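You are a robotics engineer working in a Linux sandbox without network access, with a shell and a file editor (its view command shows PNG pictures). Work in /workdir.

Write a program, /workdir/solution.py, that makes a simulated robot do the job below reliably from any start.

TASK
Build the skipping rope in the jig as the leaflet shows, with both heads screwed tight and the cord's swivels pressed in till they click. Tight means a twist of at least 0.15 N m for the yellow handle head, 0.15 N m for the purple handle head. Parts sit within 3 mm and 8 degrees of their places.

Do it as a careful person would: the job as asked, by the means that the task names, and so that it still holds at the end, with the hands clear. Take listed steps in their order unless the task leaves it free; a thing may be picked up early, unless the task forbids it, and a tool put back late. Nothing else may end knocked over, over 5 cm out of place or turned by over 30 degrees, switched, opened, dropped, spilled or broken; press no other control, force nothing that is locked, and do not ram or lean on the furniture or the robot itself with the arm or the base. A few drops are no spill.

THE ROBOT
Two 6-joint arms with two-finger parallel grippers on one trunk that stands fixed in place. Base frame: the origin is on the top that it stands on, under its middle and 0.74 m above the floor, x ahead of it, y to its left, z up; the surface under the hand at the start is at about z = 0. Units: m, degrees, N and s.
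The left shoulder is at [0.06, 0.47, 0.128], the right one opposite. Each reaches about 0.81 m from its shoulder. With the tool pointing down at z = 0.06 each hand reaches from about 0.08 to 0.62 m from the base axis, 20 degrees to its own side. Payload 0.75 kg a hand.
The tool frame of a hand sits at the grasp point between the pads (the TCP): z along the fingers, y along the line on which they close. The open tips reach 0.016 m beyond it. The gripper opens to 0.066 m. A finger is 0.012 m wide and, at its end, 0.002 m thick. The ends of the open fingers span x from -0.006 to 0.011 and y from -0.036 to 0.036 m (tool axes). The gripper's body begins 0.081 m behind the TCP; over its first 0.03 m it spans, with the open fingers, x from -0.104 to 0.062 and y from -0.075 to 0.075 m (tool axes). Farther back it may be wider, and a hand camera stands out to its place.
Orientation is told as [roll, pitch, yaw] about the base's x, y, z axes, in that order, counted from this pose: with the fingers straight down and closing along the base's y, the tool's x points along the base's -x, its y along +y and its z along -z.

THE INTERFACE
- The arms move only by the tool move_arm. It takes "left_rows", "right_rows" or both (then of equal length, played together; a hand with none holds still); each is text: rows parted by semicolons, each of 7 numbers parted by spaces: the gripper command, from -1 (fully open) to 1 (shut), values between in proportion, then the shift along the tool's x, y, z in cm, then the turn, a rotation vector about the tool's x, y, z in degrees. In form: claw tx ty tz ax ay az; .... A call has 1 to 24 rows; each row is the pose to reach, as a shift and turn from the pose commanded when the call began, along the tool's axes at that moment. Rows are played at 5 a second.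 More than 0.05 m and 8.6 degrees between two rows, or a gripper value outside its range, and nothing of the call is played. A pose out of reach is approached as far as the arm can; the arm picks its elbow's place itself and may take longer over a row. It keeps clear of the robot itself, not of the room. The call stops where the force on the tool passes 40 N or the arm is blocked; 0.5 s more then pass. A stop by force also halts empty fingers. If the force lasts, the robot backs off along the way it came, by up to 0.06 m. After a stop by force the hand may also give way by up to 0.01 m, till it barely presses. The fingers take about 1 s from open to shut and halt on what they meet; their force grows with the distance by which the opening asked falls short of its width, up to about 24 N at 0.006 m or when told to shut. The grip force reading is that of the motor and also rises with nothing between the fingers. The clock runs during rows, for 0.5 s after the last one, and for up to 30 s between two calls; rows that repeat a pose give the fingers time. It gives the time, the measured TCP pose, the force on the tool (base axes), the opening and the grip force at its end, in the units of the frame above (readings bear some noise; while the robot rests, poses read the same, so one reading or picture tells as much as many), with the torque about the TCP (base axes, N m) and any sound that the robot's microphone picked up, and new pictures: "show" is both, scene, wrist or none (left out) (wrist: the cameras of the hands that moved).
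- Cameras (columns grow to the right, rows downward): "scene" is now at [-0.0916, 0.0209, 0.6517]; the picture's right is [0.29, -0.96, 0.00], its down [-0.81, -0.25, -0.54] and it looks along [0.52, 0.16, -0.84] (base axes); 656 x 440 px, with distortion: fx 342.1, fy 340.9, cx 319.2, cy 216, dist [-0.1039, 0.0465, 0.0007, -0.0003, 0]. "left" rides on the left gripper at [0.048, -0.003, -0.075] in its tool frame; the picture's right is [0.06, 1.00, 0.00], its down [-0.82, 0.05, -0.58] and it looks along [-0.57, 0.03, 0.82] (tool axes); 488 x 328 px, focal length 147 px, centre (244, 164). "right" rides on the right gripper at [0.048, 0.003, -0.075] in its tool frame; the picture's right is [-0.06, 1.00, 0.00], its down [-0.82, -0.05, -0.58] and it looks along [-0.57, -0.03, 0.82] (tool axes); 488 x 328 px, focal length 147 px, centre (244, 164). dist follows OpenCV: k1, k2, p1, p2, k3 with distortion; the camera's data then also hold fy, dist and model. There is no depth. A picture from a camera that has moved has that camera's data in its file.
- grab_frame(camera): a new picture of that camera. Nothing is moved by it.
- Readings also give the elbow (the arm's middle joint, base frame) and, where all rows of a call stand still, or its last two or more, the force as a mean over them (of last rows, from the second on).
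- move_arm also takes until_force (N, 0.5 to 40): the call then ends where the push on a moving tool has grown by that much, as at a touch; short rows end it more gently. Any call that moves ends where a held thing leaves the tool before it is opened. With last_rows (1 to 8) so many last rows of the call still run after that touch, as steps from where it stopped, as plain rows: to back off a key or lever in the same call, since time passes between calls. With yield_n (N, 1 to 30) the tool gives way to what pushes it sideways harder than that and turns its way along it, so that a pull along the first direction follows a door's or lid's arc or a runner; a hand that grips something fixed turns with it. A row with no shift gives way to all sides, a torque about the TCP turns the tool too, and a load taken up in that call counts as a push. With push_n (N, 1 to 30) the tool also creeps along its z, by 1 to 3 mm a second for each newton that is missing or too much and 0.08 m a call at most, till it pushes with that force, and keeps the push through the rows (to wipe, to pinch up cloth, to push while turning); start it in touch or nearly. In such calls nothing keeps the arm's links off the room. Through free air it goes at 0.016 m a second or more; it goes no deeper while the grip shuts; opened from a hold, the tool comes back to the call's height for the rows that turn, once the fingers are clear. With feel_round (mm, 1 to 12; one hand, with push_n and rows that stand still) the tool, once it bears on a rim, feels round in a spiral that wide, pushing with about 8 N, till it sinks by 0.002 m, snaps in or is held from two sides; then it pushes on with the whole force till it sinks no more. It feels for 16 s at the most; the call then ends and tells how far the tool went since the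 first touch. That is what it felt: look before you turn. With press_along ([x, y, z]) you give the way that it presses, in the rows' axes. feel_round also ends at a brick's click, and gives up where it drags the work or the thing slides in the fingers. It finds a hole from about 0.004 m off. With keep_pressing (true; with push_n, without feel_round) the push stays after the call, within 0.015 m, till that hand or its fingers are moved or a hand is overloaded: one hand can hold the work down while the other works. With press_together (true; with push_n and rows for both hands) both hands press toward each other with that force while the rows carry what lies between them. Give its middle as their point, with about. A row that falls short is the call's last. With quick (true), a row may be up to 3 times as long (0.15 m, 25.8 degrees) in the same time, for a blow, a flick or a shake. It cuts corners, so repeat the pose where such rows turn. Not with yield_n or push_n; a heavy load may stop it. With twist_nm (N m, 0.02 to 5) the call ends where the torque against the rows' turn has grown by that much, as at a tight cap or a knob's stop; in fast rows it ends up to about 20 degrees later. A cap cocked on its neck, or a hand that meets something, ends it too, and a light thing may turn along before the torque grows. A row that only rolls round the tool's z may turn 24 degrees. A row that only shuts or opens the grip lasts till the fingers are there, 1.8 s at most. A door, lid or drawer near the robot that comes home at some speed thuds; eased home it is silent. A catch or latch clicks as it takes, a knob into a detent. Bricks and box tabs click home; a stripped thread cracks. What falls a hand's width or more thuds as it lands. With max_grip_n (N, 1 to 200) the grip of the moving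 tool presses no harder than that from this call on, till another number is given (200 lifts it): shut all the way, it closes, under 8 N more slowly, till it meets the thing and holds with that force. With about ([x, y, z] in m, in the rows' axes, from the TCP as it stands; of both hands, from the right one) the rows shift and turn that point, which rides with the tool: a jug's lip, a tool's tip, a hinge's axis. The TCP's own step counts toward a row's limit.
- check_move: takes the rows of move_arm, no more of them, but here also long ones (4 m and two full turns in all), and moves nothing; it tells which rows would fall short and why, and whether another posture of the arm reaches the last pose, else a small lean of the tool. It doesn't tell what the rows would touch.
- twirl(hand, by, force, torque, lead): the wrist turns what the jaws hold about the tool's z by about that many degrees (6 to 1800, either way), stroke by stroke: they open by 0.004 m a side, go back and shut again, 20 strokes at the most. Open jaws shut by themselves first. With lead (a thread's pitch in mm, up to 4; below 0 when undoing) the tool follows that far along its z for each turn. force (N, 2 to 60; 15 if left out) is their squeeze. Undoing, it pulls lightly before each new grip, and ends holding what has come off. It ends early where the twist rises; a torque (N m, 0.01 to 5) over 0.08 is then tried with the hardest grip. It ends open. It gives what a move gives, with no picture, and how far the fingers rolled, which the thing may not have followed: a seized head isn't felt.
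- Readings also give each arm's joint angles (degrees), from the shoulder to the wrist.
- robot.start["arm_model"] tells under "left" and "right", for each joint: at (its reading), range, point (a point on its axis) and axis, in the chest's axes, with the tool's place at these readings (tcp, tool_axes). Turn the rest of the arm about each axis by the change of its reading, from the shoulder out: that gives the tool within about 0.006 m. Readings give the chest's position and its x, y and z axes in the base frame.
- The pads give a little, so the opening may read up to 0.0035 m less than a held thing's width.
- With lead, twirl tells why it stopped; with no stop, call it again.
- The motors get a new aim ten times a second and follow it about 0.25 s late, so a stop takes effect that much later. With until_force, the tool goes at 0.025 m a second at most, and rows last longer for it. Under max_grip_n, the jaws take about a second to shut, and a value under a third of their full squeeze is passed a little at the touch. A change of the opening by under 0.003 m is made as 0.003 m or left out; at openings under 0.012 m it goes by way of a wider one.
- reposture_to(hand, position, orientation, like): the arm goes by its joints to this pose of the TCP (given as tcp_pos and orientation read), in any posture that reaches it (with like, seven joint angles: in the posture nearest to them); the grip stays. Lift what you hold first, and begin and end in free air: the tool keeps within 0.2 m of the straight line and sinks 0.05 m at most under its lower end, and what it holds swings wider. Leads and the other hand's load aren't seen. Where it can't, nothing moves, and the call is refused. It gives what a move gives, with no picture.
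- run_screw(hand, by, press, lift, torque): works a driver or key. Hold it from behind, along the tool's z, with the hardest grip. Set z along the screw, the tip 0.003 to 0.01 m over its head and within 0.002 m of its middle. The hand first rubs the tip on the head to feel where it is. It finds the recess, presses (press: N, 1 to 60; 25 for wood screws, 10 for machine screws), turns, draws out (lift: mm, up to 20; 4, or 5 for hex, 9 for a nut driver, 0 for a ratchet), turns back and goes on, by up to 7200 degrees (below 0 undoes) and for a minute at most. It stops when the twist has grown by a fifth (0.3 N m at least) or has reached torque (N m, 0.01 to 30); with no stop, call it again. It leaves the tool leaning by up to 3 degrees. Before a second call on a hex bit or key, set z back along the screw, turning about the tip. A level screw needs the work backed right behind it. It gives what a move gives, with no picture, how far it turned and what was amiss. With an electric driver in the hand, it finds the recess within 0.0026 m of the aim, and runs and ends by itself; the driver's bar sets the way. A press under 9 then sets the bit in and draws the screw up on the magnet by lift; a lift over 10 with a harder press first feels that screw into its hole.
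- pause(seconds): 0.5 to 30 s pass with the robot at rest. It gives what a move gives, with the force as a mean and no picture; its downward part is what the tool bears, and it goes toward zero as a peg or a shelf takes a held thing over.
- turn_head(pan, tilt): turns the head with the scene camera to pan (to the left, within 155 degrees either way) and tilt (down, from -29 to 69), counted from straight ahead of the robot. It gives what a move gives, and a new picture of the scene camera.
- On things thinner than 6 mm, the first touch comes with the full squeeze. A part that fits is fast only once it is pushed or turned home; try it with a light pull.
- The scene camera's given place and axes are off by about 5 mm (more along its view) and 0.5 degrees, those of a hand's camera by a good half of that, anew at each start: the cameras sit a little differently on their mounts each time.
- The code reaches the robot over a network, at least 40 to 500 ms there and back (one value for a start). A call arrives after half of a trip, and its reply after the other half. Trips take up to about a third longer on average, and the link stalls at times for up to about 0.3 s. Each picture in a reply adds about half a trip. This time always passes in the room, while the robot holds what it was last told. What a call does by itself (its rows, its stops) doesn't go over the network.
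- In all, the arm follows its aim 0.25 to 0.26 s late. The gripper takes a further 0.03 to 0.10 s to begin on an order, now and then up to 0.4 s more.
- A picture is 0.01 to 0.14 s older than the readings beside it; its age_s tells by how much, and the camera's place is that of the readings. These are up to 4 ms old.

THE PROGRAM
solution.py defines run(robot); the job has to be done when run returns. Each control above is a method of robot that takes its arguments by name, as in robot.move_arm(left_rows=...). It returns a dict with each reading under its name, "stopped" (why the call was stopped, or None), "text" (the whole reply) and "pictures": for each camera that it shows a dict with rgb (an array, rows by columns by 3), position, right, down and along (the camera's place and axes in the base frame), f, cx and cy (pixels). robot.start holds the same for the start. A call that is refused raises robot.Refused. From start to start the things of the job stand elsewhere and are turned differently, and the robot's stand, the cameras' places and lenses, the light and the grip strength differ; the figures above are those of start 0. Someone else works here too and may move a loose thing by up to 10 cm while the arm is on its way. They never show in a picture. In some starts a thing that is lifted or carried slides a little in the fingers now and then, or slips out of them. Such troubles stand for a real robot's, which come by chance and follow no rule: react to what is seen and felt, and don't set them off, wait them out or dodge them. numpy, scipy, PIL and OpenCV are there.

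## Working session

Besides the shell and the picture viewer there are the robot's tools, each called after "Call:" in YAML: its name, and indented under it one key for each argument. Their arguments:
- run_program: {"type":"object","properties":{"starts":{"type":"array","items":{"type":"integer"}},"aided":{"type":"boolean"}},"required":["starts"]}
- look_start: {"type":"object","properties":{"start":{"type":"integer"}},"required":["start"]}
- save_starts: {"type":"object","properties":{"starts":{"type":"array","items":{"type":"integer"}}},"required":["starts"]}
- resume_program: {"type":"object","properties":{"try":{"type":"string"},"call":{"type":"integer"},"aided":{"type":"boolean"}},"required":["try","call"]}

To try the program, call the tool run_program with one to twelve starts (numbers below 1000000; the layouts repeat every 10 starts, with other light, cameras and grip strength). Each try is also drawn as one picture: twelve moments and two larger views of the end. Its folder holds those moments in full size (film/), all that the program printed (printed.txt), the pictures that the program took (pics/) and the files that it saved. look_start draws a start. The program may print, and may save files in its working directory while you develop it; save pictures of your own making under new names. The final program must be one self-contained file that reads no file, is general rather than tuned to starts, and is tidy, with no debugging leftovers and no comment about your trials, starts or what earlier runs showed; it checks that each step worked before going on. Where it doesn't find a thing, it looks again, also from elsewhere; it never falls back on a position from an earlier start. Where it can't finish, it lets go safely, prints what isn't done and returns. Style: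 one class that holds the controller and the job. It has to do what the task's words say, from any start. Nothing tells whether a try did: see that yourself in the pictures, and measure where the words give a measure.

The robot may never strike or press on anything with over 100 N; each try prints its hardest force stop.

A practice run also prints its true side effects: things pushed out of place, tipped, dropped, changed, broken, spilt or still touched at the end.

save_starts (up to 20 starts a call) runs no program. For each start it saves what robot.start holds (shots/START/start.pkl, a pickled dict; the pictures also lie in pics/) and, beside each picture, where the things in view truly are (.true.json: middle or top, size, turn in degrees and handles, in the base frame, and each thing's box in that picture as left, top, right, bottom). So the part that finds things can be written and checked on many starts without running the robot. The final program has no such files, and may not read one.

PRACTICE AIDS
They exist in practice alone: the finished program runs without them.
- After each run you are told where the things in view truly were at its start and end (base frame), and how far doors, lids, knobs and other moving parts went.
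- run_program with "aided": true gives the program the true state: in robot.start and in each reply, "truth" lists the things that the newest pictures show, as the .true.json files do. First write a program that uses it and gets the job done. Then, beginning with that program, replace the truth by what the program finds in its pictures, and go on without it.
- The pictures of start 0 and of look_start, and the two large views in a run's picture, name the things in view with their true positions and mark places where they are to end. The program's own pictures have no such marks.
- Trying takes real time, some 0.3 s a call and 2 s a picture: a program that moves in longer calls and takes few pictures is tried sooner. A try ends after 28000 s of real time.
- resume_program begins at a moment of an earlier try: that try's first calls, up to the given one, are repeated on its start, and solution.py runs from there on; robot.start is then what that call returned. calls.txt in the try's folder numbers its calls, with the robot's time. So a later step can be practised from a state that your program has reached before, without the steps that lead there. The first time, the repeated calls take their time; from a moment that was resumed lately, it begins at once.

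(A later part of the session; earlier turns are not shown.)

```bash
cd /workdir && cat src/b_est.py
```

```text
class RopeBuilder:
    """The controller of both arms, the estimate of the scene, and the job."""

    def __init__(self, robot):
        self.robot = robot
        self.state, self.covariance = np.zeros(0), np.zeros((0, 0))
        self.shake = self.reserve(6)
        self.things, self.furniture = [], [prism(lathe((35, 650)))]
        self.overview = self.new_camera("scene", None, [4 * MM, 4 * MM, 7 * MM] + [0.5 * DEG] * 3)
        self.left, self.right = self.hands = [self.new_hand(side) for side in ("left", "right")]
        self.jig, self.rack = self.new_thing("jig"), self.new_thing("rack")
        self.cores, self.heads, self.swivels = ({colour: self.new_thing(kind, colour) for colour in POCKET}
                                                for kind in ("core", "head", "swivel"))
        for _, kind, colour in STACKING:
            self.new_thing(kind, colour)
        self.take_readings(robot.start)
        for hand in self.hands:
            hand.aim = hand.joints.copy()

    def new_camera(self, name, hand, doubt):
        camera = Record(name=name, kind="camera", parent=hand, slot=self.reserve(6), rest=None,
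                        edge_bias=self.reserve(len(TONES)), balance=None)
        self.forget(camera.slot, doubt)
        self.forget(camera.edge_bias, 0.2)
        self.state[camera.edge_bias] = list(TONES.values())
        return camera

    def new_hand(self, side):
        start = self.robot.start
        model, chest = start["arm_model"][side], np.array(start["chest position"])
        axes = np.array(model["axis"])[JOINTS]
        tool = pose(model["tcp"] + chest, Rotation.from_matrix(np.transpose(model["tool_axes"])).as_matrix())
        hand = Record(name=side, kind="hand", parent=None, slot=self.reserve(9), rest=tool, jaws=OPEN,
                      pivots=np.array(model["point"])[JOINTS] + chest, axes=axes / length(axes)[:, None],
                      rest_joints=np.radians(model["at"])[JOINTS], limits=np.radians(model["range"])[JOINTS])
        self.forget(hand.slot, [0.7 * DEG] * 3 + [2.5 * DEG] * 3 + [5 * MM] * 3)
        hand.camera = self.new_camera(side, hand, [2 * MM] * 3 + [0.3 * DEG] * 3)
        hand.camera.rest = np.linalg.inv(self.reported_tool(hand, start)) @ self.reported_camera(start["pictures"][side])
        return hand

    # -------------------------------------------------------------- kinematics

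    @staticmethod
    def forward(hand, joints):
        """The tool's pose at these joint angles, and the pivots and axes of the joints."""
        frame, pivots, axes = np.eye(4), [], []
        for pivot, axis, angle in zip(hand.pivots, hand.axes, joints - hand.rest_joints):
            pivots.append(apply(frame, pivot))
            axes.append(frame[:3, :3] @ axis)
            rotation = turn(axis * angle)
            frame = frame @ pose(pivot - rotation @ pivot, rotation)
        return frame @ hand.rest, np.array(pivots), np.array(axes)

    def inverse(self, hand, goal, joints):
        """The joint angles near the given ones that reach a pose, or None."""
        for _ in range(25):
            tool, pivots, axes = self.forward(hand, joints)
            error = gap(tool, goal)
            if np.abs(error).max() < 1e-5:
                return joints
            jacobian = np.c_[np.cross(axes, tool[:3, 3] - pivots), axes]
            step = np.linalg.solve(jacobian @ jacobian.T + 1e-7 * np.eye(6), jacobian @ error)
            joints = joints + step * min(1, 0.4 / np.abs(step).max())
        return None

    def joints_for(self, hand, goal, near):
        """The readings at which the tool truly is at the goal, or None."""
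        offsets, shift = np.split(self.state[hand.slot], [6])
        joints = self.inverse(hand, pose(-shift) @ goal, near + offsets)
        return None if joints is None else joints - offsets

    @staticmethod
    def reported_tool(hand, reply):
        rotation = Rotation.from_euler("xyz", reply[hand.name + "_orientation"], degrees=True).as_matrix()
        return pose(reply[hand.name + "_tcp_pos"], rotation) @ pointing((0, 0, 0), 0)

    @staticmethod
    def reported_camera(picture):
        axes = np.transpose([picture["right"], picture["down"], picture["along"]])
        return pose(picture["position"], Rotation.from_matrix(axes).as_matrix())

    def refine_joints(self, hand, tool):
        """Poses are reported more finely than joint angles."""
        joints = self.inverse(hand, tool, hand.joints)
        if joints is not None and np.abs(joints - hand.joints).max() < 2 * DEG:
            hand.joints = joints

    def take_readings(self, reply):
        for hand in self.hands:
            hand.joints = np.radians(reply[hand.name + "_joint angles"])[JOINTS]
            self.refine_joints(hand, self.reported_tool(hand, reply))
            hand.opening = reply[hand.name + "_gripper_width"]
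            hand.force = np.array(reply[hand.name + "_ft_force"])
        return reply

    # ---------------------------------------------------------------- estimate

    def reserve(self, size):
        self.state = np.r_[self.state, np.zeros(size)]
        self.covariance = np.pad(self.covariance, (0, size))
        return np.arange(len(self.state) - size, len(self.state))

    def forget(self, slot, doubt):
        self.state[slot] = self.covariance[slot] = self.covariance[:, slot] = 0
        self.loosen(slot, doubt)

    def loosen(self, slot, doubt):
        self.covariance[slot, slot] += np.square(doubt)

    def new_thing(self, kind, colour=""):
        thing = Record(name=f"{colour} {kind}".strip(), kind=kind, colour=colour, slot=self.reserve(6),
                       found=False, tumbled=False, parent=None, support=0.0, shown=0.0)
        self.things.append(thing)
        return thing

    def known(self):
        return [thing for thing in self.things if thing.found]

    def attach(self, thing, parent, rest, doubt):
        """Puts a thing at a pose in its parent's frame; doubt is in mm and degrees along that frame's axes."""
        thing.found, thing.parent, thing.rest = True, parent, rest
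        self.forget(thing.slot, np.multiply(doubt, [MM] * 3 + [DEG] * 3))

    def hand_over(self, thing, parent, doubt):
        """Gives a thing another parent and leaves it where it is."""
        self.attach(thing, parent, np.linalg.inv(self.where(parent)) @ self.where(thing), doubt)

    def local(self, node, change=0):
        """A node's pose in its parent's frame."""
        values = self.state[node.slot] + change
        if node.kind == "hand":
            return pose(values[6:]) @ self.forward(node, node.joints + values[:6])[0]
        if node.kind == "camera":
            return node.rest @ moved(np.eye(4), values + self.state[self.shake])
        return moved(node.rest, values)

    def where(self, node):
        """The estimated pose of a thing, a hand or a camera."""
        if node is None:
            return np.eye(4)
        return self.where(node.parent) @ self.local(node)

    def sway(self, node):
        """How a node moves with each entry of the state: shift at the origin and rotation, 6 x n."""
        if node is None:
            return np.zeros((6, len(self.state)))
        sway, parent = self.sway(node.parent), self.where(node.parent)
        back = np.linalg.inv(parent @ self.local(node))
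        for index, nudge in zip(node.slot, 1e-6 * np.eye(len(node.slot))):
            change = parent @ self.local(node, nudge) @ back
            sway[:, index] = 1e6 * change[[0, 1, 2, 2, 0, 1], [3, 3, 3, 1, 2, 0]]
        if node.kind == "camera":
            sway[:, self.shake] = sway[:, node.slot]
        return sway

    # ------------------------------------------------------------------ vision

    def snap(self, camera):
        """Takes a picture, balanced in colour on the table."""
        picture = self.robot.grab_frame(camera=camera.name)["pictures"][camera.name]
        if camera.parent:
            self.refine_joints(camera.parent, self.reported_camera(picture) @ np.linalg.inv(camera.rest))
        else:
            camera.rest = self.reported_camera(picture)
        self.forget(self.shake, [0.15 * MM] * 3 + [0.05 * DEG] * 3)
        view = Record(camera=camera, image=picture["rgb"].astype(np.float32),
                      focal=np.array([picture["f"], picture.get("fy", picture["f"])]),
                      centre=np.array([picture["cx"], picture["cy"]]) - 0.5, distortion=picture.get("dist", np.zeros(5)))
        if camera.balance is None:
            table = block(range(150, 520, 10), range(-300, 600, 10), (0,))
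            pixels = project(view, apply(np.linalg.inv(self.where(camera)), table))
            colours = sample(view.image, pixels[None, in_picture(view, pixels)])[0]
            colours = colours[colours[:, 1] > 80]
            camera.balance = np.float32([0.895, 1, 1.08] / np.median(colours / colours[:, 1:2], axis=0))
        view.image *= camera.balance
        return view

    def pieces(self):
        """Every convex piece in the scene: its owner, its points in the owner's frame, and its tone."""
        for thing in self.known():
            for points, tone in SHAPES[thing.kind]:
                if thing.kind == "ring" and thing.parent and thing.parent.kind == "hand":
                    across = self.local(thing)[1, :3]
                    points = points + np.outer(points @ across, across) * (thing.parent.opening / (29 * MM) - 1)
                yield thing, points, thing.colour if tone == "own" else tone
        for hand in self.hands:
            for mirror in ([1, 1, 1], [1, -1, 1]):
                yield hand, (FINGER + [0, hand.opening / 2, 0]) * mirror, "dark"
                yield hand, (KNUCKLE + [0, hand.opening / 2, 0]) * mirror, None
            yield hand, PALM, None
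            tool, pivots, _ = self.forward(hand, hand.joints)
            for link in ([1, 2], [2, 4]):
                ends = apply(np.linalg.inv(tool), pivots[link])
                yield hand, (ends[:, None] + block(*[(-28, 28)] * 3)).reshape(-1, 3), None

    def traces(self, view):
        """The whole outline of every piece in front of the camera."""
        back, places, traced = np.linalg.inv(self.where(view.camera)), {}, []
        for owner, points, tone in self.pieces():
            if id(owner) not in places:
                places[id(owner)] = back @ self.where(owner)
            points = apply(places[id(owner)], points)
            if points[:, 2].min() > 15 * MM:
                outline = trace(view, points)
                outline.owner, outline.tone, outline.place = owner, tone, places[id(owner)]
                traced.append(outline)
        return traced

    @staticmethod
    def hides(other, outline):
        """Whether one piece may cover another's edge, or blend with it."""
        first, second = other.owner, outline.owner
        if other is outline or np.any(other.low > outline.high + 2) or np.any(other.high < outline.low - 2):
            return False
        if other.tone == outline.tone and outline.tone in POCKET:
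            return not (first.kind == second.kind == "ring" and first.parent and first.parent is second.parent)
        if first is second or first.kind in FOOTPRINTS:
            return False
        if second.parent is first and second.kind in ("ring", "counter"):
            return other.depth < outline.depth + 30 * MM and np.ptp(other.spots, axis=0).max() > 40 * MM
        return second.kind in FOOTPRINTS or other.depth < outline.depth or other.tone == second.colour

    def visible(self, view, outline, traced):
        """Which points of an outline the picture should show as a clean edge."""
        owner, holder = outline.owner, outline.owner.parent
        clear = in_picture(view, outline.pixels)
        if outline.tone is None or not clear.any():
            return clear & False
        heights = apply(np.linalg.inv(outline.place), outline.spots)[:, 2]
        if owner.kind == "hand":
            return clear & (np.abs(heights + 7 * MM) < 20 * MM) & (owner is view.camera.parent and owner.jaws > 40 * MM)
        if holder and holder.kind in FOOTPRINTS:
            clear &= heights + owner.rest[2, 3] > HEIGHT[holder.kind] - MM
        for other in traced:
            if other.tone == "bore":
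                if outline.tone == "bore" and other.owner is owner and other is not outline:
                    clear &= (outside(other, outline.pixels) < -4) & (not holder or holder.kind == "hand")
            elif self.hides(other, outline):
                clear &= outside(other, outline.pixels) > 2
        return clear

    def outlines(self, view):
        """The edges that the picture should show, with how their pixels depend on the state."""
        eye, eye_sway, traced = self.where(view.camera), self.sway(view.camera), self.traces(view)
        sways, shown = {}, []
        for outline in traced:
            owner, clear = outline.owner, self.visible(view, outline, traced)
            if clear.sum() < 5:
                continue
            if id(owner) not in sways:
                sways[id(owner)] = self.sway(owner) - eye_sway
            spots, pixels, normals = outline.spots[clear], outline.pixels[clear], outline.normals[clear]
            slope = np.stack([(project(view, spots + 1e-6 * axis) - pixels) * 1e6 for axis in eye[:3, :3]], -1)
            lever = np.concatenate([slope, np.cross(apply(eye, spots)[:, None], slope)], -1)
            tone, normals = (owner.colour, -normals) if outline.tone == "bore" else (outline.tone, normals)
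            shown.append(Record(owner=owner, tone=tone, pixels=pixels, normals=normals, lever=lever,
                                sway=sways[id(owner)], whole=len(clear) * (outline.tone != "bore"),
                                scale=view.focal[0] / outline.depth))
        return shown

    def align(self, view):
        """Finds a rough fit among random draws from the estimate, where the doubt is too wide for edges."""
        outlines = [o for o in self.outlines(view) if o.tone not in ("any", "dark")]
        if not outlines:
            return
        values, vectors = np.linalg.eigh(self.covariance)
        root = vectors * np.sqrt(np.maximum(values, 0))
        drift = np.concatenate([o.lever[::3] @ (o.sway @ root) for o in outlines])
        if np.percentile(np.sqrt(np.square(drift).sum((1, 2))), 97) < 1.5:
            return
        modes = np.linalg.svd(drift.reshape(-1, len(root)), full_matrices=False)[2][:6].T
        pixels, normals = (np.concatenate([getattr(o, key)[::3] for o in outlines]) for key in ("pixels", "normals"))
        tones = np.concatenate([[o.tone] * len(o.pixels[::3]) for o in outlines])
        best, random = np.zeros(6), np.random.default_rng(0)
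        for spread, blur in ((1.3, 3.0), (0.5, 2.5), (0.25, 2.0), (0.12, 1.5), (0.06, 1.0)):
            draws = best + spread * np.r_[np.zeros((1, 6)), random.standard_normal((1200, 6))]
            trial = pixels + np.moveaxis(drift @ modes @ draws.T, -1, 0)
            scores = -0.15 * np.square(draws).sum(1)
            for tone in set(tones):
                level, mine = cv2.GaussianBlur(tone_of(view.image, tone), (0, 0), blur), tones == tone
                step = 1.3 * blur * normals[mine]
                scores += (sample(level, trial[:, mine] - step) - sample(level, trial[:, mine] + step)).sum(1)
            best = draws[scores.argmax()]
        self.state = self.state + root @ modes @ best

    def fit(self, view):
        """Updates the estimate from a picture, and notes for each thing how much of it shows and agrees."""
        prior, unit = self.state.copy(), np.eye(len(self.state))
        self.align(view)
        for reach in (5.0, 3.0, 2.0, 1.5):
            information, pull, counts = 0 * unit, 0 * prior, {}
            for outline in self.outlines(view):
                bias = view.camera.edge_bias[list(TONES).index(outline.tone)]
                outline.pixels = outline.pixels + self.state[bias] * outline.normals
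                edges, found = find_edges(view.image, outline, reach)
                tally = [np.sum(found & (np.abs(edges) < 1)), len(found), outline.whole]
                counts[id(outline.owner)] = counts.get(id(outline.owner), 0) + np.array(tally)
                if found.mean() < 0.4:
                    continue
                noise = 0.25 * reach
                weights = found / (noise ** 2 + edges ** 2)
                # The points of one outline share small errors, from the picture and from the shape's model.
                upright = outline.normals[:, 1:] ** [0, 1, 2]
                shared = np.c_[0.13 * outline.normals, np.full(len(edges), 0.13), 0.15 * MM * outline.scale * upright]
                weighted = shared * weights[:, None]
                weights = np.diag(weights) - weighted @ np.linalg.solve(np.eye(6) + shared.T @ weighted, weighted.T)
                lever = np.c_[np.einsum("pi,pij->pj", outline.normals, outline.lever), np.ones(len(edges))]
                sway = np.vstack([outline.sway, unit[bias]])
                information += sway.T @ (lever.T @ weights @ lever) @ sway
                pull += sway.T @ (lever.T @ weights @ edges)
            covariance = np.linalg.solve(unit + self.covariance @ information, self.covariance)
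            self.state = prior + covariance @ (pull + information @ (self.state - prior))
        self.covariance = (covariance + covariance.T) / 2
        for thing in self.things:
            agreeing, clear, whole = counts.get(id(thing), (0, 0, 1))
            thing.support, thing.shown = agreeing / max(clear, 1), clear / max(whole, 1)
        return view

    def look(self, camera):
        """Takes a picture and fits it; loose parts that are not where they were are sought in it."""
        view = self.snap(camera)
        for hand in self.hands:
            self.loosen(hand.slot[:6], 0.006 * DEG)
        before = self.state.copy(), self.covariance.copy()
        self.fit(view)
        for thing in self.things:
            if self.is_loose(thing) and thing.found and thing.shown > 0.6 and thing.support < 0.45:
                distance = length(gap(self.where(camera), self.where(thing))[:3])
                thing.found = view.focal[0] * 30 * MM / distance < 16
        finds = self.recognise(view)
        if finds:
            self.state, self.covariance = before
            for thing, place in finds:
                spin = 8 * (thing.kind == "core" or abs(place[2, 2]) < 0.5)
                self.attach(thing, None, place, [6, 6, 0, 0, 0, spin])
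            self.fit(view)
        return view

    @staticmethod
    def is_loose(thing):
        return thing.parent is None and thing.kind in GRIPS

    # ------------------------------------------------------------------ search

    def from_above(self, view, image, height):
        """A picture as it would look from straight above if all that it shows were at one height."""
        points = apply(np.linalg.inv(self.where(view.camera)), TABLE + height * UP)
        pixels = project(view, points)
        return sample(np.float32(image), pixels) * (in_picture(view, pixels) & (points[..., 2] > MM))

    def find_fixture(self, view, fixture):
        """Looks for the jig or the rack by its footprint."""
        footprint = FOOTPRINTS[fixture.kind]
        layers = [np.min([self.from_above(view, tone_of(view.image, tone), z * MM) for z in heights], 0)
                  for tone, heights, *_ in footprint]
        around = np.stack(np.meshgrid(*[np.arange(-136, 137, 2)] * 2, indexing="ij"), -1)
        best = 0.4
        for heading in np.arange(-180, 180, 3) * DEG:
            scores = 1
            for layer, (_, _, middle, half, radius, wall) in zip(layers, footprint):
                beyond = np.abs(around @ turn(heading * UP)[:2, :2] - middle) - half
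                out = length(np.maximum(beyond, 0)) + np.minimum(beyond.max(-1), 0) - radius
                inner, outer = (out < -1) & (out > -wall), (out > 2) & (out < 7)
                scores = scores * np.sqrt(np.maximum(sum_over(layer, inner / inner.sum() - outer / outer.sum()), 0))
            if scores.max() > best:
                best, spot = scores.max(), TABLE.reshape(-1, 3)[scores.argmax()]
                self.attach(fixture, None, standing(spot, heading), [10, 10, 0, 0, 0, 3])

    def boards(self, view, free):
        """The leaflets: large white things, which lean back from where they meet the table."""
        white, yellow, purple = (self.from_above(view, tone_of(view.image, tone) * free, 0) > 0.5
                                 for tone in ("white", "yellow", "purple"))
        printed = np.uint8(mean_over(white | yellow | purple, disc(4)) > 0.5)
        large = cv2.morphologyEx(printed, cv2.MORPH_OPEN, np.ones((33, 33)))
        count, labels = cv2.connectedComponents(large)
        return [prism(TABLE[labels == label], top=0.3, taper=0.25)
                for label in range(1, count) if white[labels == label].mean() > 0.5]

    @staticmethod
    def attitudes(kind):
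        """The ways in which a part can rest on a level surface, with its middle over the origin."""
        half = HEIGHT[kind] / 2
        ways = [standing((0, 0, 0), heading * DEG) for heading in range(0, 90, 15 if kind == "core" else 90)]
        radius = 12 * MM if kind == "core" else SHAPES[kind][0][0][:, 0].max()
        lying = pose(radius * UP, turn([0, (94 if kind == "core" else 90) * DEG, 0])) @ pose(-half * UP)
        headings = range(0, 180 if kind in ("ring", "counter") else 360, 6 if kind == "core" else 15)
        return ways + [standing((0, 0, 0), heading * DEG) @ lying for heading in headings]

    def match(self, view, level, free, spot, kind, tumbled):
        """How well a patch of colour agrees with the silhouette of a kind of part, and the part's pose."""
        eye = self.where(view.camera)
        ray, size = spot - eye[:3, 3], 130 if kind == "core" else 48
        facing = pose(eye[:3, 3], Rotation.align_vectors([ray], [UP])[0].as_matrix())
        rays = np.stack(np.meshgrid(*[np.arange(-size, size + 1) * MM] * 2, [length(ray)]), -1)[:, :, 0]
        pixels = project(view, apply(np.linalg.inv(eye) @ facing, rays))
        seen = sample(free, pixels) * in_picture(view, pixels)
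        patch, best = sample(level, pixels) * seen, (0, None)
        coarse = length(ray) / view.focal[0] / MM
        for way in self.attitudes(kind)[:None if kind == "core" or (tumbled and coarse < 1.3) else 1]:
            place = np.linalg.inv(facing) @ pose(spot * [1, 1, 0]) @ way
            mask, bore = np.zeros(seen.shape, np.uint8), int(kind == "ring")
            for points, tone in SHAPES[kind]:
                points, piece = apply(place, points), 0 * mask
                paint(piece, points[:, :2] / points[:, 2:] * length(ray) / MM + size, 1)
                mask, bore = mask | piece * (tone == "own"), bore * piece if tone == "bore" else bore
            blurred, scores = cv2.GaussianBlur(np.float32(mask * (1 - bore)), (0, 0), coarse + 0.5), 0
            around = sum_over(patch ** 2, cv2.dilate(mask, disc(9))) + 1
            for edge in (0.5, 0.7):     # blur makes some colours look smaller
                model = np.clip(0.5 + 2 * (blurred - edge), 0, 1)
                whole = around + sum_over(0.35 + 0.65 * seen, model ** 2)
                scores = np.maximum(scores, 2 * sum_over(patch, model) / whole)
            scores *= (length(rays[..., :2]) < 0.45 * size * MM) * (1 if way[2, 2] > 0.5 else 0.98)
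            if scores.max() > best[0]:
                middle = apply(place, HEIGHT[kind] / 2 * UP)
                sight = facing[:3, :3] @ (middle / middle[2] * length(ray) + rays.reshape(-1, 3)[scores.argmax()] * [1, 1, 0])
                drop = apply(way, HEIGHT[kind] / 2 * UP)[2] - eye[2, 3]
                best = scores.max(), pose((eye[:3, 3] + sight * drop / sight[2]) * [1, 1, 0]) @ way
        return best

    def unexplained(self, view, tones=None):
        """A mask of the picture without the known things; of the fixtures only pieces in these tones count."""
        taken = np.zeros(view.image.shape[:2], np.uint8)
        for outline in self.traces(view):
            if tones is None or outline.owner.kind not in FOOTPRINTS or outline.tone in tones:
                paint(taken, outline.corners, 1)
        return np.float32(1 - cv2.dilate(taken, disc(2)))

    def recognise(self, view):
        """Seeks the missing parts among the patches of colour that no known thing explains: [(part, pose)]."""
        missing = [thing for thing in self.things if thing.kind in GRIPS and not thing.found]
        if not missing:
            return []
        boards, eye, candidates = self.boards(view, self.unexplained(view)), self.where(view.camera), []
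        for colour in sorted({thing.colour for thing in missing}):
            level = cv2.medianBlur(tone_of(view.image, colour), 3)
            free = self.unexplained(view, None if colour == "white" else (colour, "wood"))
            for board in boards:
                paint(free, project(view, apply(np.linalg.inv(eye), board.corners)), 0)
            density = mean_over(mean_over(self.from_above(view, level * free, 15 * MM), disc(7)), disc(2))
            peaks = (density > 0.35) & (density == cv2.dilate(density, disc(12)))
            peaks &= length(TABLE - eye[:3, 3]) < view.focal[0] * 30 * MM / 9
            for spot in TABLE[peaks & (density < 0.9999)] + 15 * MM * UP:
                if all(outside(board, spot) > 0 for board in self.furniture):
                    for kind in sorted({thing.kind for thing in missing if thing.colour == colour}):
                        tumbled = any(thing.tumbled for thing in self.things if thing.name == f"{colour} {kind}")
                        candidates.append((*self.match(view, level, free, spot, kind, tumbled), kind, colour))
        finds, spots = [], []
        for score, place, kind, colour in sorted(candidates, key=lambda candidate: -candidate[0]):
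            if score < 0.82:
                break
            spot = apply(place, HEIGHT[kind] / 2 * UP)
            takers = [thing for thing in missing if (thing.kind, thing.colour) == (kind, colour)]
            if takers and all(length(spot - other) > 24 * MM for other in spots):
                missing = [thing for thing in missing if thing is not takers[0]]
                finds.append((takers[0], place))
                spots.append(spot)
        self.candidates = candidates
        return finds

    def read_display(self, view, counter):
        """Turns the counter's pose to where its dark display is seen; returns whether it was seen."""
        place = np.linalg.inv(self.where(view.camera)) @ self.where(counter)
        angles = bearing(np.linalg.inv(place)[:3, 3]) + np.arange(-66, 67) * DEG
        wall = np.array([[[17 * np.cos(a), 17 * np.sin(a), z] for z in range(7, 28)] for a in angles]) * MM
        levels = np.percentile(sample(view.image, project(view, apply(place, wall))).mean(-1), 25, axis=1)
        dark = np.clip((0.8 - levels / np.percentile(levels, 80)) / 0.3, 0, 1)
        dark *= np.abs(np.arange(len(dark)) - np.convolve(dark, np.ones(41), "same").argmax()) < 30
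        if not 28 < dark.sum() < 55 or dark[0] + dark[-1] > 0.5:
            return False
        counter.rest = counter.rest @ standing((0, 0, 0), np.average(angles, weights=dark) + 90 * DEG)
        return True
```

```bash
cd /workdir && cat src/c_move.py src/d_job.py
```

```text
    # ------------------------------------------------------------------ motion

    def play(self, hand, aims, **options):
        """Sends an arm through a list of joint aims."""
        origin = np.linalg.inv(self.forward(hand, hand.aim)[0])
        rows = []
        for aim in aims:
            step = gap(np.eye(4), origin @ self.forward(hand, aim)[0])
            rows.append(" ".join(f"{v:.4f}" for v in (1 - 2 * hand.jaws / OPEN, *step[:3] * 100, *step[3:] / DEG)))
        reply = self.take_readings(self.robot.move_arm(**{hand.name + "_rows": ";".join(rows)}, **options))
        hand.aim = hand.joints if reply["stopped"] else aims[-1]
        if reply["stopped"] and "twist" not in reply["stopped"]:
            raise RuntimeError(reply["stopped"])
        return reply

    def follow(self, hand, track, **options):
        """Moves an arm along joint readings, aiming ahead by what the joints' friction takes."""
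        track = np.array([hand.joints, *track])
        lead, aims = np.clip(hand.aim - hand.joints, -FRICTION / 2, FRICTION / 2), []
        for before, joints in zip(track, track[1:]):
            lead = np.clip(lead + 8 * (joints - before), -0.8 * FRICTION, 0.8 * FRICTION)
            aims.append(joints + lead)
        reply = self.play(hand, aims, **options)
        if not reply["stopped"]:
            hand.aim = hand.aim + 0.6 * (np.abs(lead) > 0.75 * FRICTION) * (hand.joints - track[-1])
        return reply

    @staticmethod
    def heading_of(hand, tool):
        """A tool's heading, counted so that it lies within half a turn of the arm's own direction."""
        outward = bearing(tool[:3, 3] - hand.pivots[0])
        return outward + wrapped(bearing(tool[:, 1]) - 90 * DEG - outward)

    def line(self, hand, start, goal):
        """Closely spaced tool poses from one pose to another."""
        spin = self.heading_of(hand, goal) - self.heading_of(hand, start)
        step = gap(start, moved(goal, np.r_[0, 0, 0, -spin * UP]))
        count = int(max(length(step[:3]) / (12 * MM), (abs(spin) + length(step[3:])) / (6 * DEG))) + 2
        return [moved(moved(start, share * step), np.r_[0, 0, 0, share * spin * UP]) for share in np.linspace(0, 1, count)]

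    def route(self, hand, tools, pace=30 * MM, **options):
        """Moves through closely spaced tool poses, easing in and out."""
        track, rows = [hand.joints], [0.0]
        for before, tool in zip(tools, tools[1:]):
            track.append(self.joints_for(hand, tool, track[-1]))
            if track[-1] is None:
                raise RuntimeError(f"the {hand.name} hand cannot reach {tool[:3, 3].round(3)}")
            step = gap(before, tool)
            rows.append(rows[-1] + 1.6 * max(length(step[:3]) / pace, length(step[3:]) / (7 * DEG), 1e-6))
        calls = int(rows[-1] / 22) + 1
        shares = (1 - np.cos(np.linspace(0, np.pi, int(rows[-1] / calls) + 3)[1:])) / 2
        for call in range(calls):
            joints = [np.interp((call + shares) * rows[-1] / calls, rows, column) for column in np.transpose(track)]
            reply = self.follow(hand, np.transpose(joints), **options)
        return reply

    def glide(self, hand, goal, pace=30 * MM, **options):
        return self.route(hand, self.line(hand, self.where(hand), goal), pace, **options)

    def body(self, hand, jaws):
        """Points on a hand and on what it holds, in the tool's frame."""
        held = [apply(self.local(thing), points[::len(points) // 32 + 1])
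                for thing in self.known() if thing.parent is hand for points, _ in SHAPES[thing.kind]]
        return np.vstack([GRIPPER, JAW + [0, jaws / 2, 0], (JAW + [0, jaws / 2, 0]) * [1, -1, 1], *held])

    def obstacles(self, hand, but=None):
        """What stands on the table, as upright prisms."""
        prisms = list(self.furniture)
        for thing in self.known():
            if thing is not but and thing.parent is not hand:
                place = self.where(thing)
                prisms += [prism(apply(place, points[::3 if len(points) > 8 else 1]))
                           for points, tone in SHAPES[thing.kind] if tone in ("own", "wood", None)]
        return prisms

    @staticmethod
    def room(points, obstacles):
        """The least distance between points and obstacles."""
        return min(np.maximum(outside(obstacle, points), points[:, 2] - obstacle.top).min() for obstacle in obstacles)

    def travel(self, hand, goal, margin=18 * MM):
        """Goes to the goal: round what is tall, and just high enough over everything else."""
        start, body = self.where(hand), self.body(hand, hand.opening)
        tools = self.line(hand, start, goal)
        for tall in self.furniture:
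            depths = ramped([max(0, 3 * MM - self.room(apply(tool, body), [tall])) for tool in tools])
            deepest = tools[depths.argmax()][:, 3]
            away = tall.walls[(tall.walls @ deepest).argmax(), :3] * [1, 1, 0]
            tools = [pose(depth * away) @ tool for tool, depth in zip(tools, depths)]
        tools = self.line(hand, start, tools[0]) + tools[1:-1] + self.line(hand, tools[-1], goal)
        points, lifts = np.array([apply(tool, body) for tool in tools]), 0
        for obstacle in self.obstacles(hand)[len(self.furniture):]:
            needed = (obstacle.top + margin - points[..., 2]) * (outside(obstacle, points) < margin)
            lifts = np.maximum(lifts, needed.max(1))
        heights = lifts + np.array(tools)[:, 2, 3]
        heights = ramped(np.minimum(np.maximum.accumulate(heights), np.maximum.accumulate(heights[::-1])[::-1]))
        across = [raised(tool, height - tool[2, 3]) for tool, height in zip(tools, heights)]
        for leg in (self.line(hand, start, across[0]), across, self.line(hand, across[-1], goal)):
            if leg is across or abs(leg[0][2, 3] - leg[-1][2, 3]) > MM:
                self.route(hand, leg)

    def nudge(self, hand, change):
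        """Turns some joints by small angles, while friction holds the others."""
        before, lead = hand.joints, hand.aim - hand.joints
        way = np.sign(change) * (np.abs(change) > 0.05 * DEG)
        lead = np.where(way, way * np.maximum(way * lead, 0.6 * FRICTION), np.clip(lead, -FRICTION / 3, FRICTION / 3))
        self.play(hand, [before + lead + share * change * np.abs(way) for share in (0.2, 0.6, 1)])
        sliding = way * (hand.joints - before) > 0.07 * DEG
        hand.aim = hand.aim + 0.6 * sliding * (hand.joints + 0.8 * way * FRICTION - hand.aim)

    def settle(self, hand, goal, point=(0, 0, 0), within=0.6 * MM):
        """Brings a point that rides with the tool exactly over where it is when the tool is at the goal."""
        target = self.joints_for(hand, goal, hand.joints)
        for _ in range(14):
            error = apply(goal, point) - apply(self.where(hand), point)
            change = target - hand.joints
            rough = np.abs(change) > np.array([0.25, 0.3, 0.35, 0.9, 0.9, 1.0]) * DEG
            if not rough.any() and length(error[:2]) < within and abs(error[2]) < 1.2 * MM:
                break
            tool, pivots, axes = self.forward(hand, hand.joints)
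            levers = np.cross(axes, apply(tool, point) - pivots)
            change *= rough
            change[3:5] = 0
            fine = [1, 3, 4] if abs((error - change @ levers)[2]) > 0.8 * MM else [3, 4]
            count = len(fine)
            change[fine] += np.linalg.solve(levers[fine, :count].T, (error - change @ levers)[:count])
            self.nudge(hand, change)

    def set_jaws(self, hand, width, force=200):
        hand.jaws = width
        return self.play(hand, [hand.aim] * (1 if width else 5), max_grip_n=force)

    def strain(self, hand, tool):
        """How awkward it is for an arm to hold the tool so; infinite where it cannot."""
        outward = bearing(tool[:3, 3] - hand.pivots[0])
        swing, roll = np.sign(hand.axes[[0, 5], 2]) * [outward, self.heading_of(hand, tool) - outward]
        joints = self.joints_for(hand, tool, np.array([swing, 0.3, 1.2, 0, 1.2, roll]))
        if joints is None or np.min([joints - hand.limits[:, 0], hand.limits[:, 1] - joints]) < 4 * DEG:
            return np.inf
        if min(joints[2], joints[4]) < 22 * DEG:
            return np.inf
        return (25 * DEG / joints[2]) ** 2 + (25 * DEG / joints[4]) ** 2 + joints[3] ** 2 + 0.1 * joints[5] ** 2

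    def dip(self, hand, depth, force):
        """Lowers a hand by its shoulder alone, till it is that much deeper or meets that force; returns the depth."""
        tool, pivots, axes = self.forward(hand, hand.joints)
        down = np.eye(6)[1] / -np.cross(axes[1], tool[:3, 3] - pivots[1])[2]
        aim = hand.joints + np.clip(hand.aim - hand.joints, -FRICTION / 3, FRICTION / 3)
        aim[1] = hand.joints[1] + 0.6 * FRICTION[1] * np.sign(down[1])
        sunk = 0.0
        for _ in range(int(depth / MM) + 12):
            aim, before = aim + 1.2 * MM * down, sunk
            self.play(hand, [aim] * 3)
            sunk = tool[2, 3] - self.forward(hand, hand.joints)[0][2, 3]
            if sunk > depth or (hand.force[2] > force and sunk - before < 0.6 * MM):
                break
        return sunk

    def roll(self, hand, angle, step=20 * DEG, **options):
        """Turns the last joint alone, till the tool is that far anticlockwise of the arm's own direction."""
        last = np.r_[hand.aim[:5], angle * np.sign(hand.axes[5, 2])]
        count = min(24, int(abs(last[5] - hand.aim[5]) / step) + 1)
        return self.play(hand, np.linspace(hand.aim, last, count + 1)[1:], **options)

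    def outward(self, hand, position, turned=0.0, lean=0.0):
        """A tool pose that heads away from the arm's shoulder."""
        return pointing(position, bearing(position - hand.pivots[0]) + turned * DEG, lean * DEG)

    # ----------------------------------------------------------------- looking

    def park(self, hand):
        """Takes a hand up and to its own side, out of the scene camera's way."""
        spot = hand.pivots[0] * [1, 1, 0] + ((0.17, 0.13, 0.24) if hand is self.left else (0.24, 0.1, 0.24))
        if length(self.where(hand)[:3, 3] - spot) > 20 * MM:
            self.travel(hand, self.outward(hand, spot))

    def watch_jig(self):
        """Places the right hand so that its camera sees the handles from the side."""
        spot = apply(self.where(self.jig), (0.175, -0.12, 0.17))
        self.travel(self.right, pointing(spot, bearing(self.where(self.jig)[:3, 3] - spot), 25 * DEG))

    def survey(self):
        """Finds everything, and learns the arms' errors by looking at it from several sides."""
        for hand in self.hands:
            self.glide(hand, raised(self.where(hand), max(0, 0.23 - self.where(hand)[2, 3])))
            self.park(hand)
        for pan in (20, 0, 40, -20):
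            self.take_readings(self.robot.turn_head(pan=pan, tilt=56))
            view = self.snap(self.overview)
            for fixture in (self.jig, self.rack):
                if not fixture.found:
                    self.find_fixture(view, fixture)
            self.furniture += self.boards(view, self.unexplained(view)) * self.jig.found
            if self.jig.found and self.rack.found:
                break
        else:
            raise RuntimeError("the jig or the rack is nowhere to be seen")
        for thing in self.things:
            if (thing.kind, thing.colour) in RACK_SLOTS:
                slot = pose(np.multiply(RACK_SLOTS[thing.kind, thing.colour], MM))
                self.attach(thing, self.rack, slot, [0.5, 0.5, 0.2, 0.5, 0.5, 0])
        self.look(self.overview)
        self.look(self.left.camera)
        jig, rack = self.where(self.jig)[:3, 3], self.where(self.rack)[:3, 3]
        parts = (jig + self.left.pivots[0] * [1, 1, 0]) / 2 + (0.1, 0.08, 0)
        for hand, spot, turned, lean in [
                (self.left, parts + (0, 0.08, 0.17), 20, 0), (self.left, parts + (0.03, -0.04, 0.12), 0, 0),
                (self.left, parts + (-0.02, -0.08, 0.16), -70, 0), (self.left, jig + (0, 0.03, 0.12), 40, 0),
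                (self.left, jig + (-0.02, 0.05, 0.12), 0, 25), (self.left, parts + (0, 0, 0.2), 0, 0),
                (self.right, rack + (0.02, -0.04, 0.22), -30, 0), (self.right, rack + (0, 0, 0.19), 45, 0)]:
            self.travel(hand, self.outward(hand, spot, turned, lean))
            self.look(hand.camera)
        self.park(self.right)

    def find(self, thing):
        """Looks from one place after another until a missing part turns up."""
        hand = self.left
        if not thing.found:
            self.look(hand.camera)
        if not thing.found:
            for each in self.hands:
                self.park(each)
            self.look(self.overview)
        for reach, swing in itertools.product((0.3, 0.4, 0.2), (-30, -60, -80, 0, 30)):
            if thing.found:
                return
            lookout = self.outward(hand, hand.pivots[0] * [1, 1, 0] + turn(swing * DEG * UP) @ (reach, 0, 0.2))
            if self.room(apply(lookout, self.body(hand, hand.opening)), self.obstacles(hand)) > 20 * MM:
                self.travel(hand, lookout)
                self.look(hand.camera)
        if not thing.found:
            raise RuntimeError(f"the {thing.name} is nowhere to be seen")

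    # ---------------------------------------------------------------- handling

    def choose_grasp(self, hand, thing, seats):
        """The tool pose on a part that leaves most room around the hand and also suits one of its seats."""
        grip, place = GRIPS[thing.kind], self.where(thing)
        obstacles, body = self.obstacles(hand, but=thing), self.body(hand, grip.width)
        headings = {"swivel": range(35, 146, 10), "counter": range(10, 171, 10)}.get(thing.kind, range(0, 360, 10))
        best = np.inf, None
        for lean, heading in itertools.product(grip.leans, headings):
            grasp = pointing(grip.height * UP, heading * DEG, lean * DEG) @ pose(-grip.short * UP)
            cost = self.strain(hand, place @ grasp) + lean / 100
            if cost < best[0] and seats:
                cost += min(self.strain(hand, seat @ grasp) for seat in seats)
            if cost < best[0]:
                room = self.room(apply(place @ grasp, body), obstacles)
                cost += (max(0, 9 * MM - room) / (4 * MM)) ** 2 if room > -2 * MM else np.inf
            if cost < best[0]:
                best = cost, place @ grasp
        if best[1] is None:
            raise RuntimeError(f"there is no way to take hold of the {thing.name}")
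        return best[1]

    def stays(self, hand, thing):
        """Looks at a part and tells whether it still is where it was."""
        before = self.where(thing)
        self.loosen(thing.slot[:2], 0.5 * MM)
        view = self.look(hand.camera)
        if thing.support < 0.3 and thing.shown > 0.3:
            thing.found, thing.parent = False, None
        if thing.found and thing.kind == "counter":
            self.read_display(view, thing)
        return thing.found and length(gap(before, self.where(thing))[:3]) < 5 * MM

    def fetch(self, hand, thing, seats=()):
        """Takes a part and lifts it, unless the hand has it already."""
        grip = GRIPS[thing.kind]
        for _ in range(6):
            if thing.parent is hand:
                return
            self.set_jaws(hand, grip.width)
            self.find(thing)
            if thing.kind == "counter":
                self.face_display(thing)
            self.travel(hand, self.choose_grasp(hand, thing, seats) @ pose(-55 * MM * UP))
            if not self.stays(hand, thing):
                continue
            grasp = self.choose_grasp(hand, thing, seats)
            if length(gap(self.where(hand), grasp)[3:]) > 5 * DEG:
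                self.glide(hand, grasp @ pose(-55 * MM * UP))
            self.glide(hand, grasp, 15 * MM)
            self.settle(hand, grasp, within=MM)
            self.set_jaws(hand, 0, grip.force)
            if hand.opening < grip.width / 4:
                self.set_jaws(hand, grip.width)
                thing.found, thing.parent = False, None
            else:
                self.hand_over(thing, hand, [1, 1.5, 1, 1, 2, 0])
            self.glide(hand, raised(self.where(hand), 30 * MM), 10 * MM)
        raise RuntimeError(f"the {thing.name} could not be picked up")

    def face_display(self, counter):
        """Looks at the counter from one side after another till its display is seen."""
        hand = self.left
        for turned in (0, 70, -70, 140, -140):
            lookout = self.outward(hand, apply(self.where(counter), 75 * MM * UP), turned) @ pose((45 * MM, 0, 0))
            if self.room(apply(lookout, self.body(hand, hand.opening)), self.obstacles(hand)) > 5 * MM:
                self.travel(hand, lookout)
                view = self.look(hand.camera)
                if not counter.found or self.read_display(view, counter):
                    return self.find(counter)

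    def hover(self, hand, thing, seat, other):
        """Holds a part exactly at the pose that seat() gives, watched by two cameras in case it slides."""
        def goal():
            return seat() @ np.linalg.inv(self.local(thing))

        self.travel(hand, raised(goal(), 12 * MM))
        for visit in range(5):
            held = self.local(thing)
            self.hand_over(thing, hand, [1.5, 0.3, 3, 0.5, 3, 0])
            self.look(hand.camera)
            self.look(other)
            error = gap(self.where(thing), seat())
            if visit and length(error[:2]) < 0.9 * MM and abs(error[2]) < 1.6 * MM:
                return
            if length(error[:3]) > 4 * MM:
                self.glide(hand, goal(), 8 * MM)
            self.settle(hand, goal(), self.local(thing)[:3, 3])

    def enter(self, hand, thing, mouth, other, depth, force):
        """Lowers a part into or onto the mouth that mouth() gives, trying beside it if it catches on the rim."""
        for offset in [(0, 0), (0, 0), (1.2, 0), (-1.2, 0), (0, 1.2), (0, -1.2)]:
            self.hover(hand, thing, lambda: mouth() @ pose(np.r_[offset, 2.5] * MM), other)
            above = gap(mouth(), self.where(thing))[2]
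            if self.dip(hand, above + 2 * depth, force) > above + depth:
                return
            self.glide(hand, raised(self.where(hand), 8 * MM), 8 * MM)
        raise RuntimeError(f"the {thing.name} does not go into place")

    def coaxial(self, hand, thing, base, height, turned=0.0):
        """The pose of a round part on a base's axis, turned so that the hand holds it at ease."""
        place = self.where(base) @ pose(height * UP)
        heading = bearing((self.outward(hand, place[:3, 3], turned) @ self.local(thing))[:, 0])
        return place @ standing((0, 0, 0), heading - bearing(place[:, 0]))

    def let_go(self, hand, thing, parent, rest, doubt):
        hand.aim = hand.joints
        self.set_jaws(hand, GRIPS[thing.kind].width)
        self.attach(thing, parent, rest, doubt)

    # --------------------------------------------------------------------- job

    def set_core(self, colour):
        hand, core = self.left, self.cores[colour]
        rests = [standing(POCKET[colour], quarter * 90 * DEG) for quarter in range(4)]
        self.fetch(hand, core, [self.where(self.jig) @ rest for rest in rests])
        rest = min(rests, key=lambda rest: self.strain(hand, self.where(self.jig) @ rest @ np.linalg.inv(self.local(core))))
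        self.enter(hand, core, lambda: self.where(self.jig) @ raised(rest, 18 * MM), self.overview, 4 * MM, 8)
        self.glide(hand, self.where(self.jig) @ raised(rest, -2 * MM) @ np.linalg.inv(self.local(core)), 5 * MM)
        self.let_go(hand, core, self.jig, rest, [0.4, 0.4, 0.3, 0.2, 0.2, 0])
        self.glide(hand, self.where(hand) @ pose(-60 * MM * UP))
        self.look(hand.camera)

    def stack(self, colour, kind, tint):
        hand, core = self.left, self.cores[colour]
        choice = [thing for thing in self.things if thing.name == f"{tint} {kind}" and thing.parent is None]
        thing = min(choice, key=lambda thing: length(gap(self.where(thing), self.where(core))[:3]) if thing.found else 9)
        level = FLANGE + sum(HEIGHT[other.kind] for other in self.known() if other.parent is core)
        squared = np.linalg.inv(pose(rotation=core.rest[:3, :3]))

        def seat(height):
            if kind == "counter":
                return self.where(core) @ raised(squared, height)
            return self.coaxial(hand, thing, core, height)

        self.fetch(hand, thing, [seat(HEIGHT["core"])] if kind == "counter" else [])
        self.enter(hand, thing, lambda: seat(HEIGHT["core"]), self.right.camera, 2.5 * MM, 4)
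        lowest = max(level + MM, HEIGHT["core"] - 68 * MM - self.local(thing)[2, 3])
        self.glide(hand, seat(lowest) @ np.linalg.inv(self.local(thing)), 8 * MM)
        self.let_go(hand, thing, core, raised(squared, level), [0.6, 0.6, 1, 0, 0, 0])
        self.look(hand.camera)
        self.glide(hand, raised(self.where(hand), HEIGHT["core"] + 40 * MM - self.where(hand)[2, 3]))
        return thing

    def screw_head(self, colour):
        hand, core, head = self.left, self.cores[colour], self.heads[colour]
        self.loosen(core.slot[:5], [0.3 * MM, 0.3 * MM, 0, 0.1 * DEG, 0.1 * DEG])
        for turned in (0, 90):
            self.travel(hand, self.outward(hand, apply(self.where(core), 160 * MM * UP), turned), 5 * MM)
            self.look(hand.camera)
        self.fetch(hand, head)
        self.enter(hand, head, lambda: self.coaxial(hand, head, core, HEIGHT["core"], 160), self.right.camera, 1.4 * MM, 4)

    def press_swivel(self, colour):
        hand, other = (self.left, self.right) if colour == "yellow" else (self.right, self.left)
        head, swivel = self.heads[colour], self.swivels[colour]

        def mouth():
            return pose(apply(self.where(head), HEIGHT["head"] * UP), self.where(self.jig)[:3, :3])

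        self.fetch(hand, swivel, [mouth()])
        self.enter(hand, swivel, mouth, other.camera, 2 * MM, 4)
```

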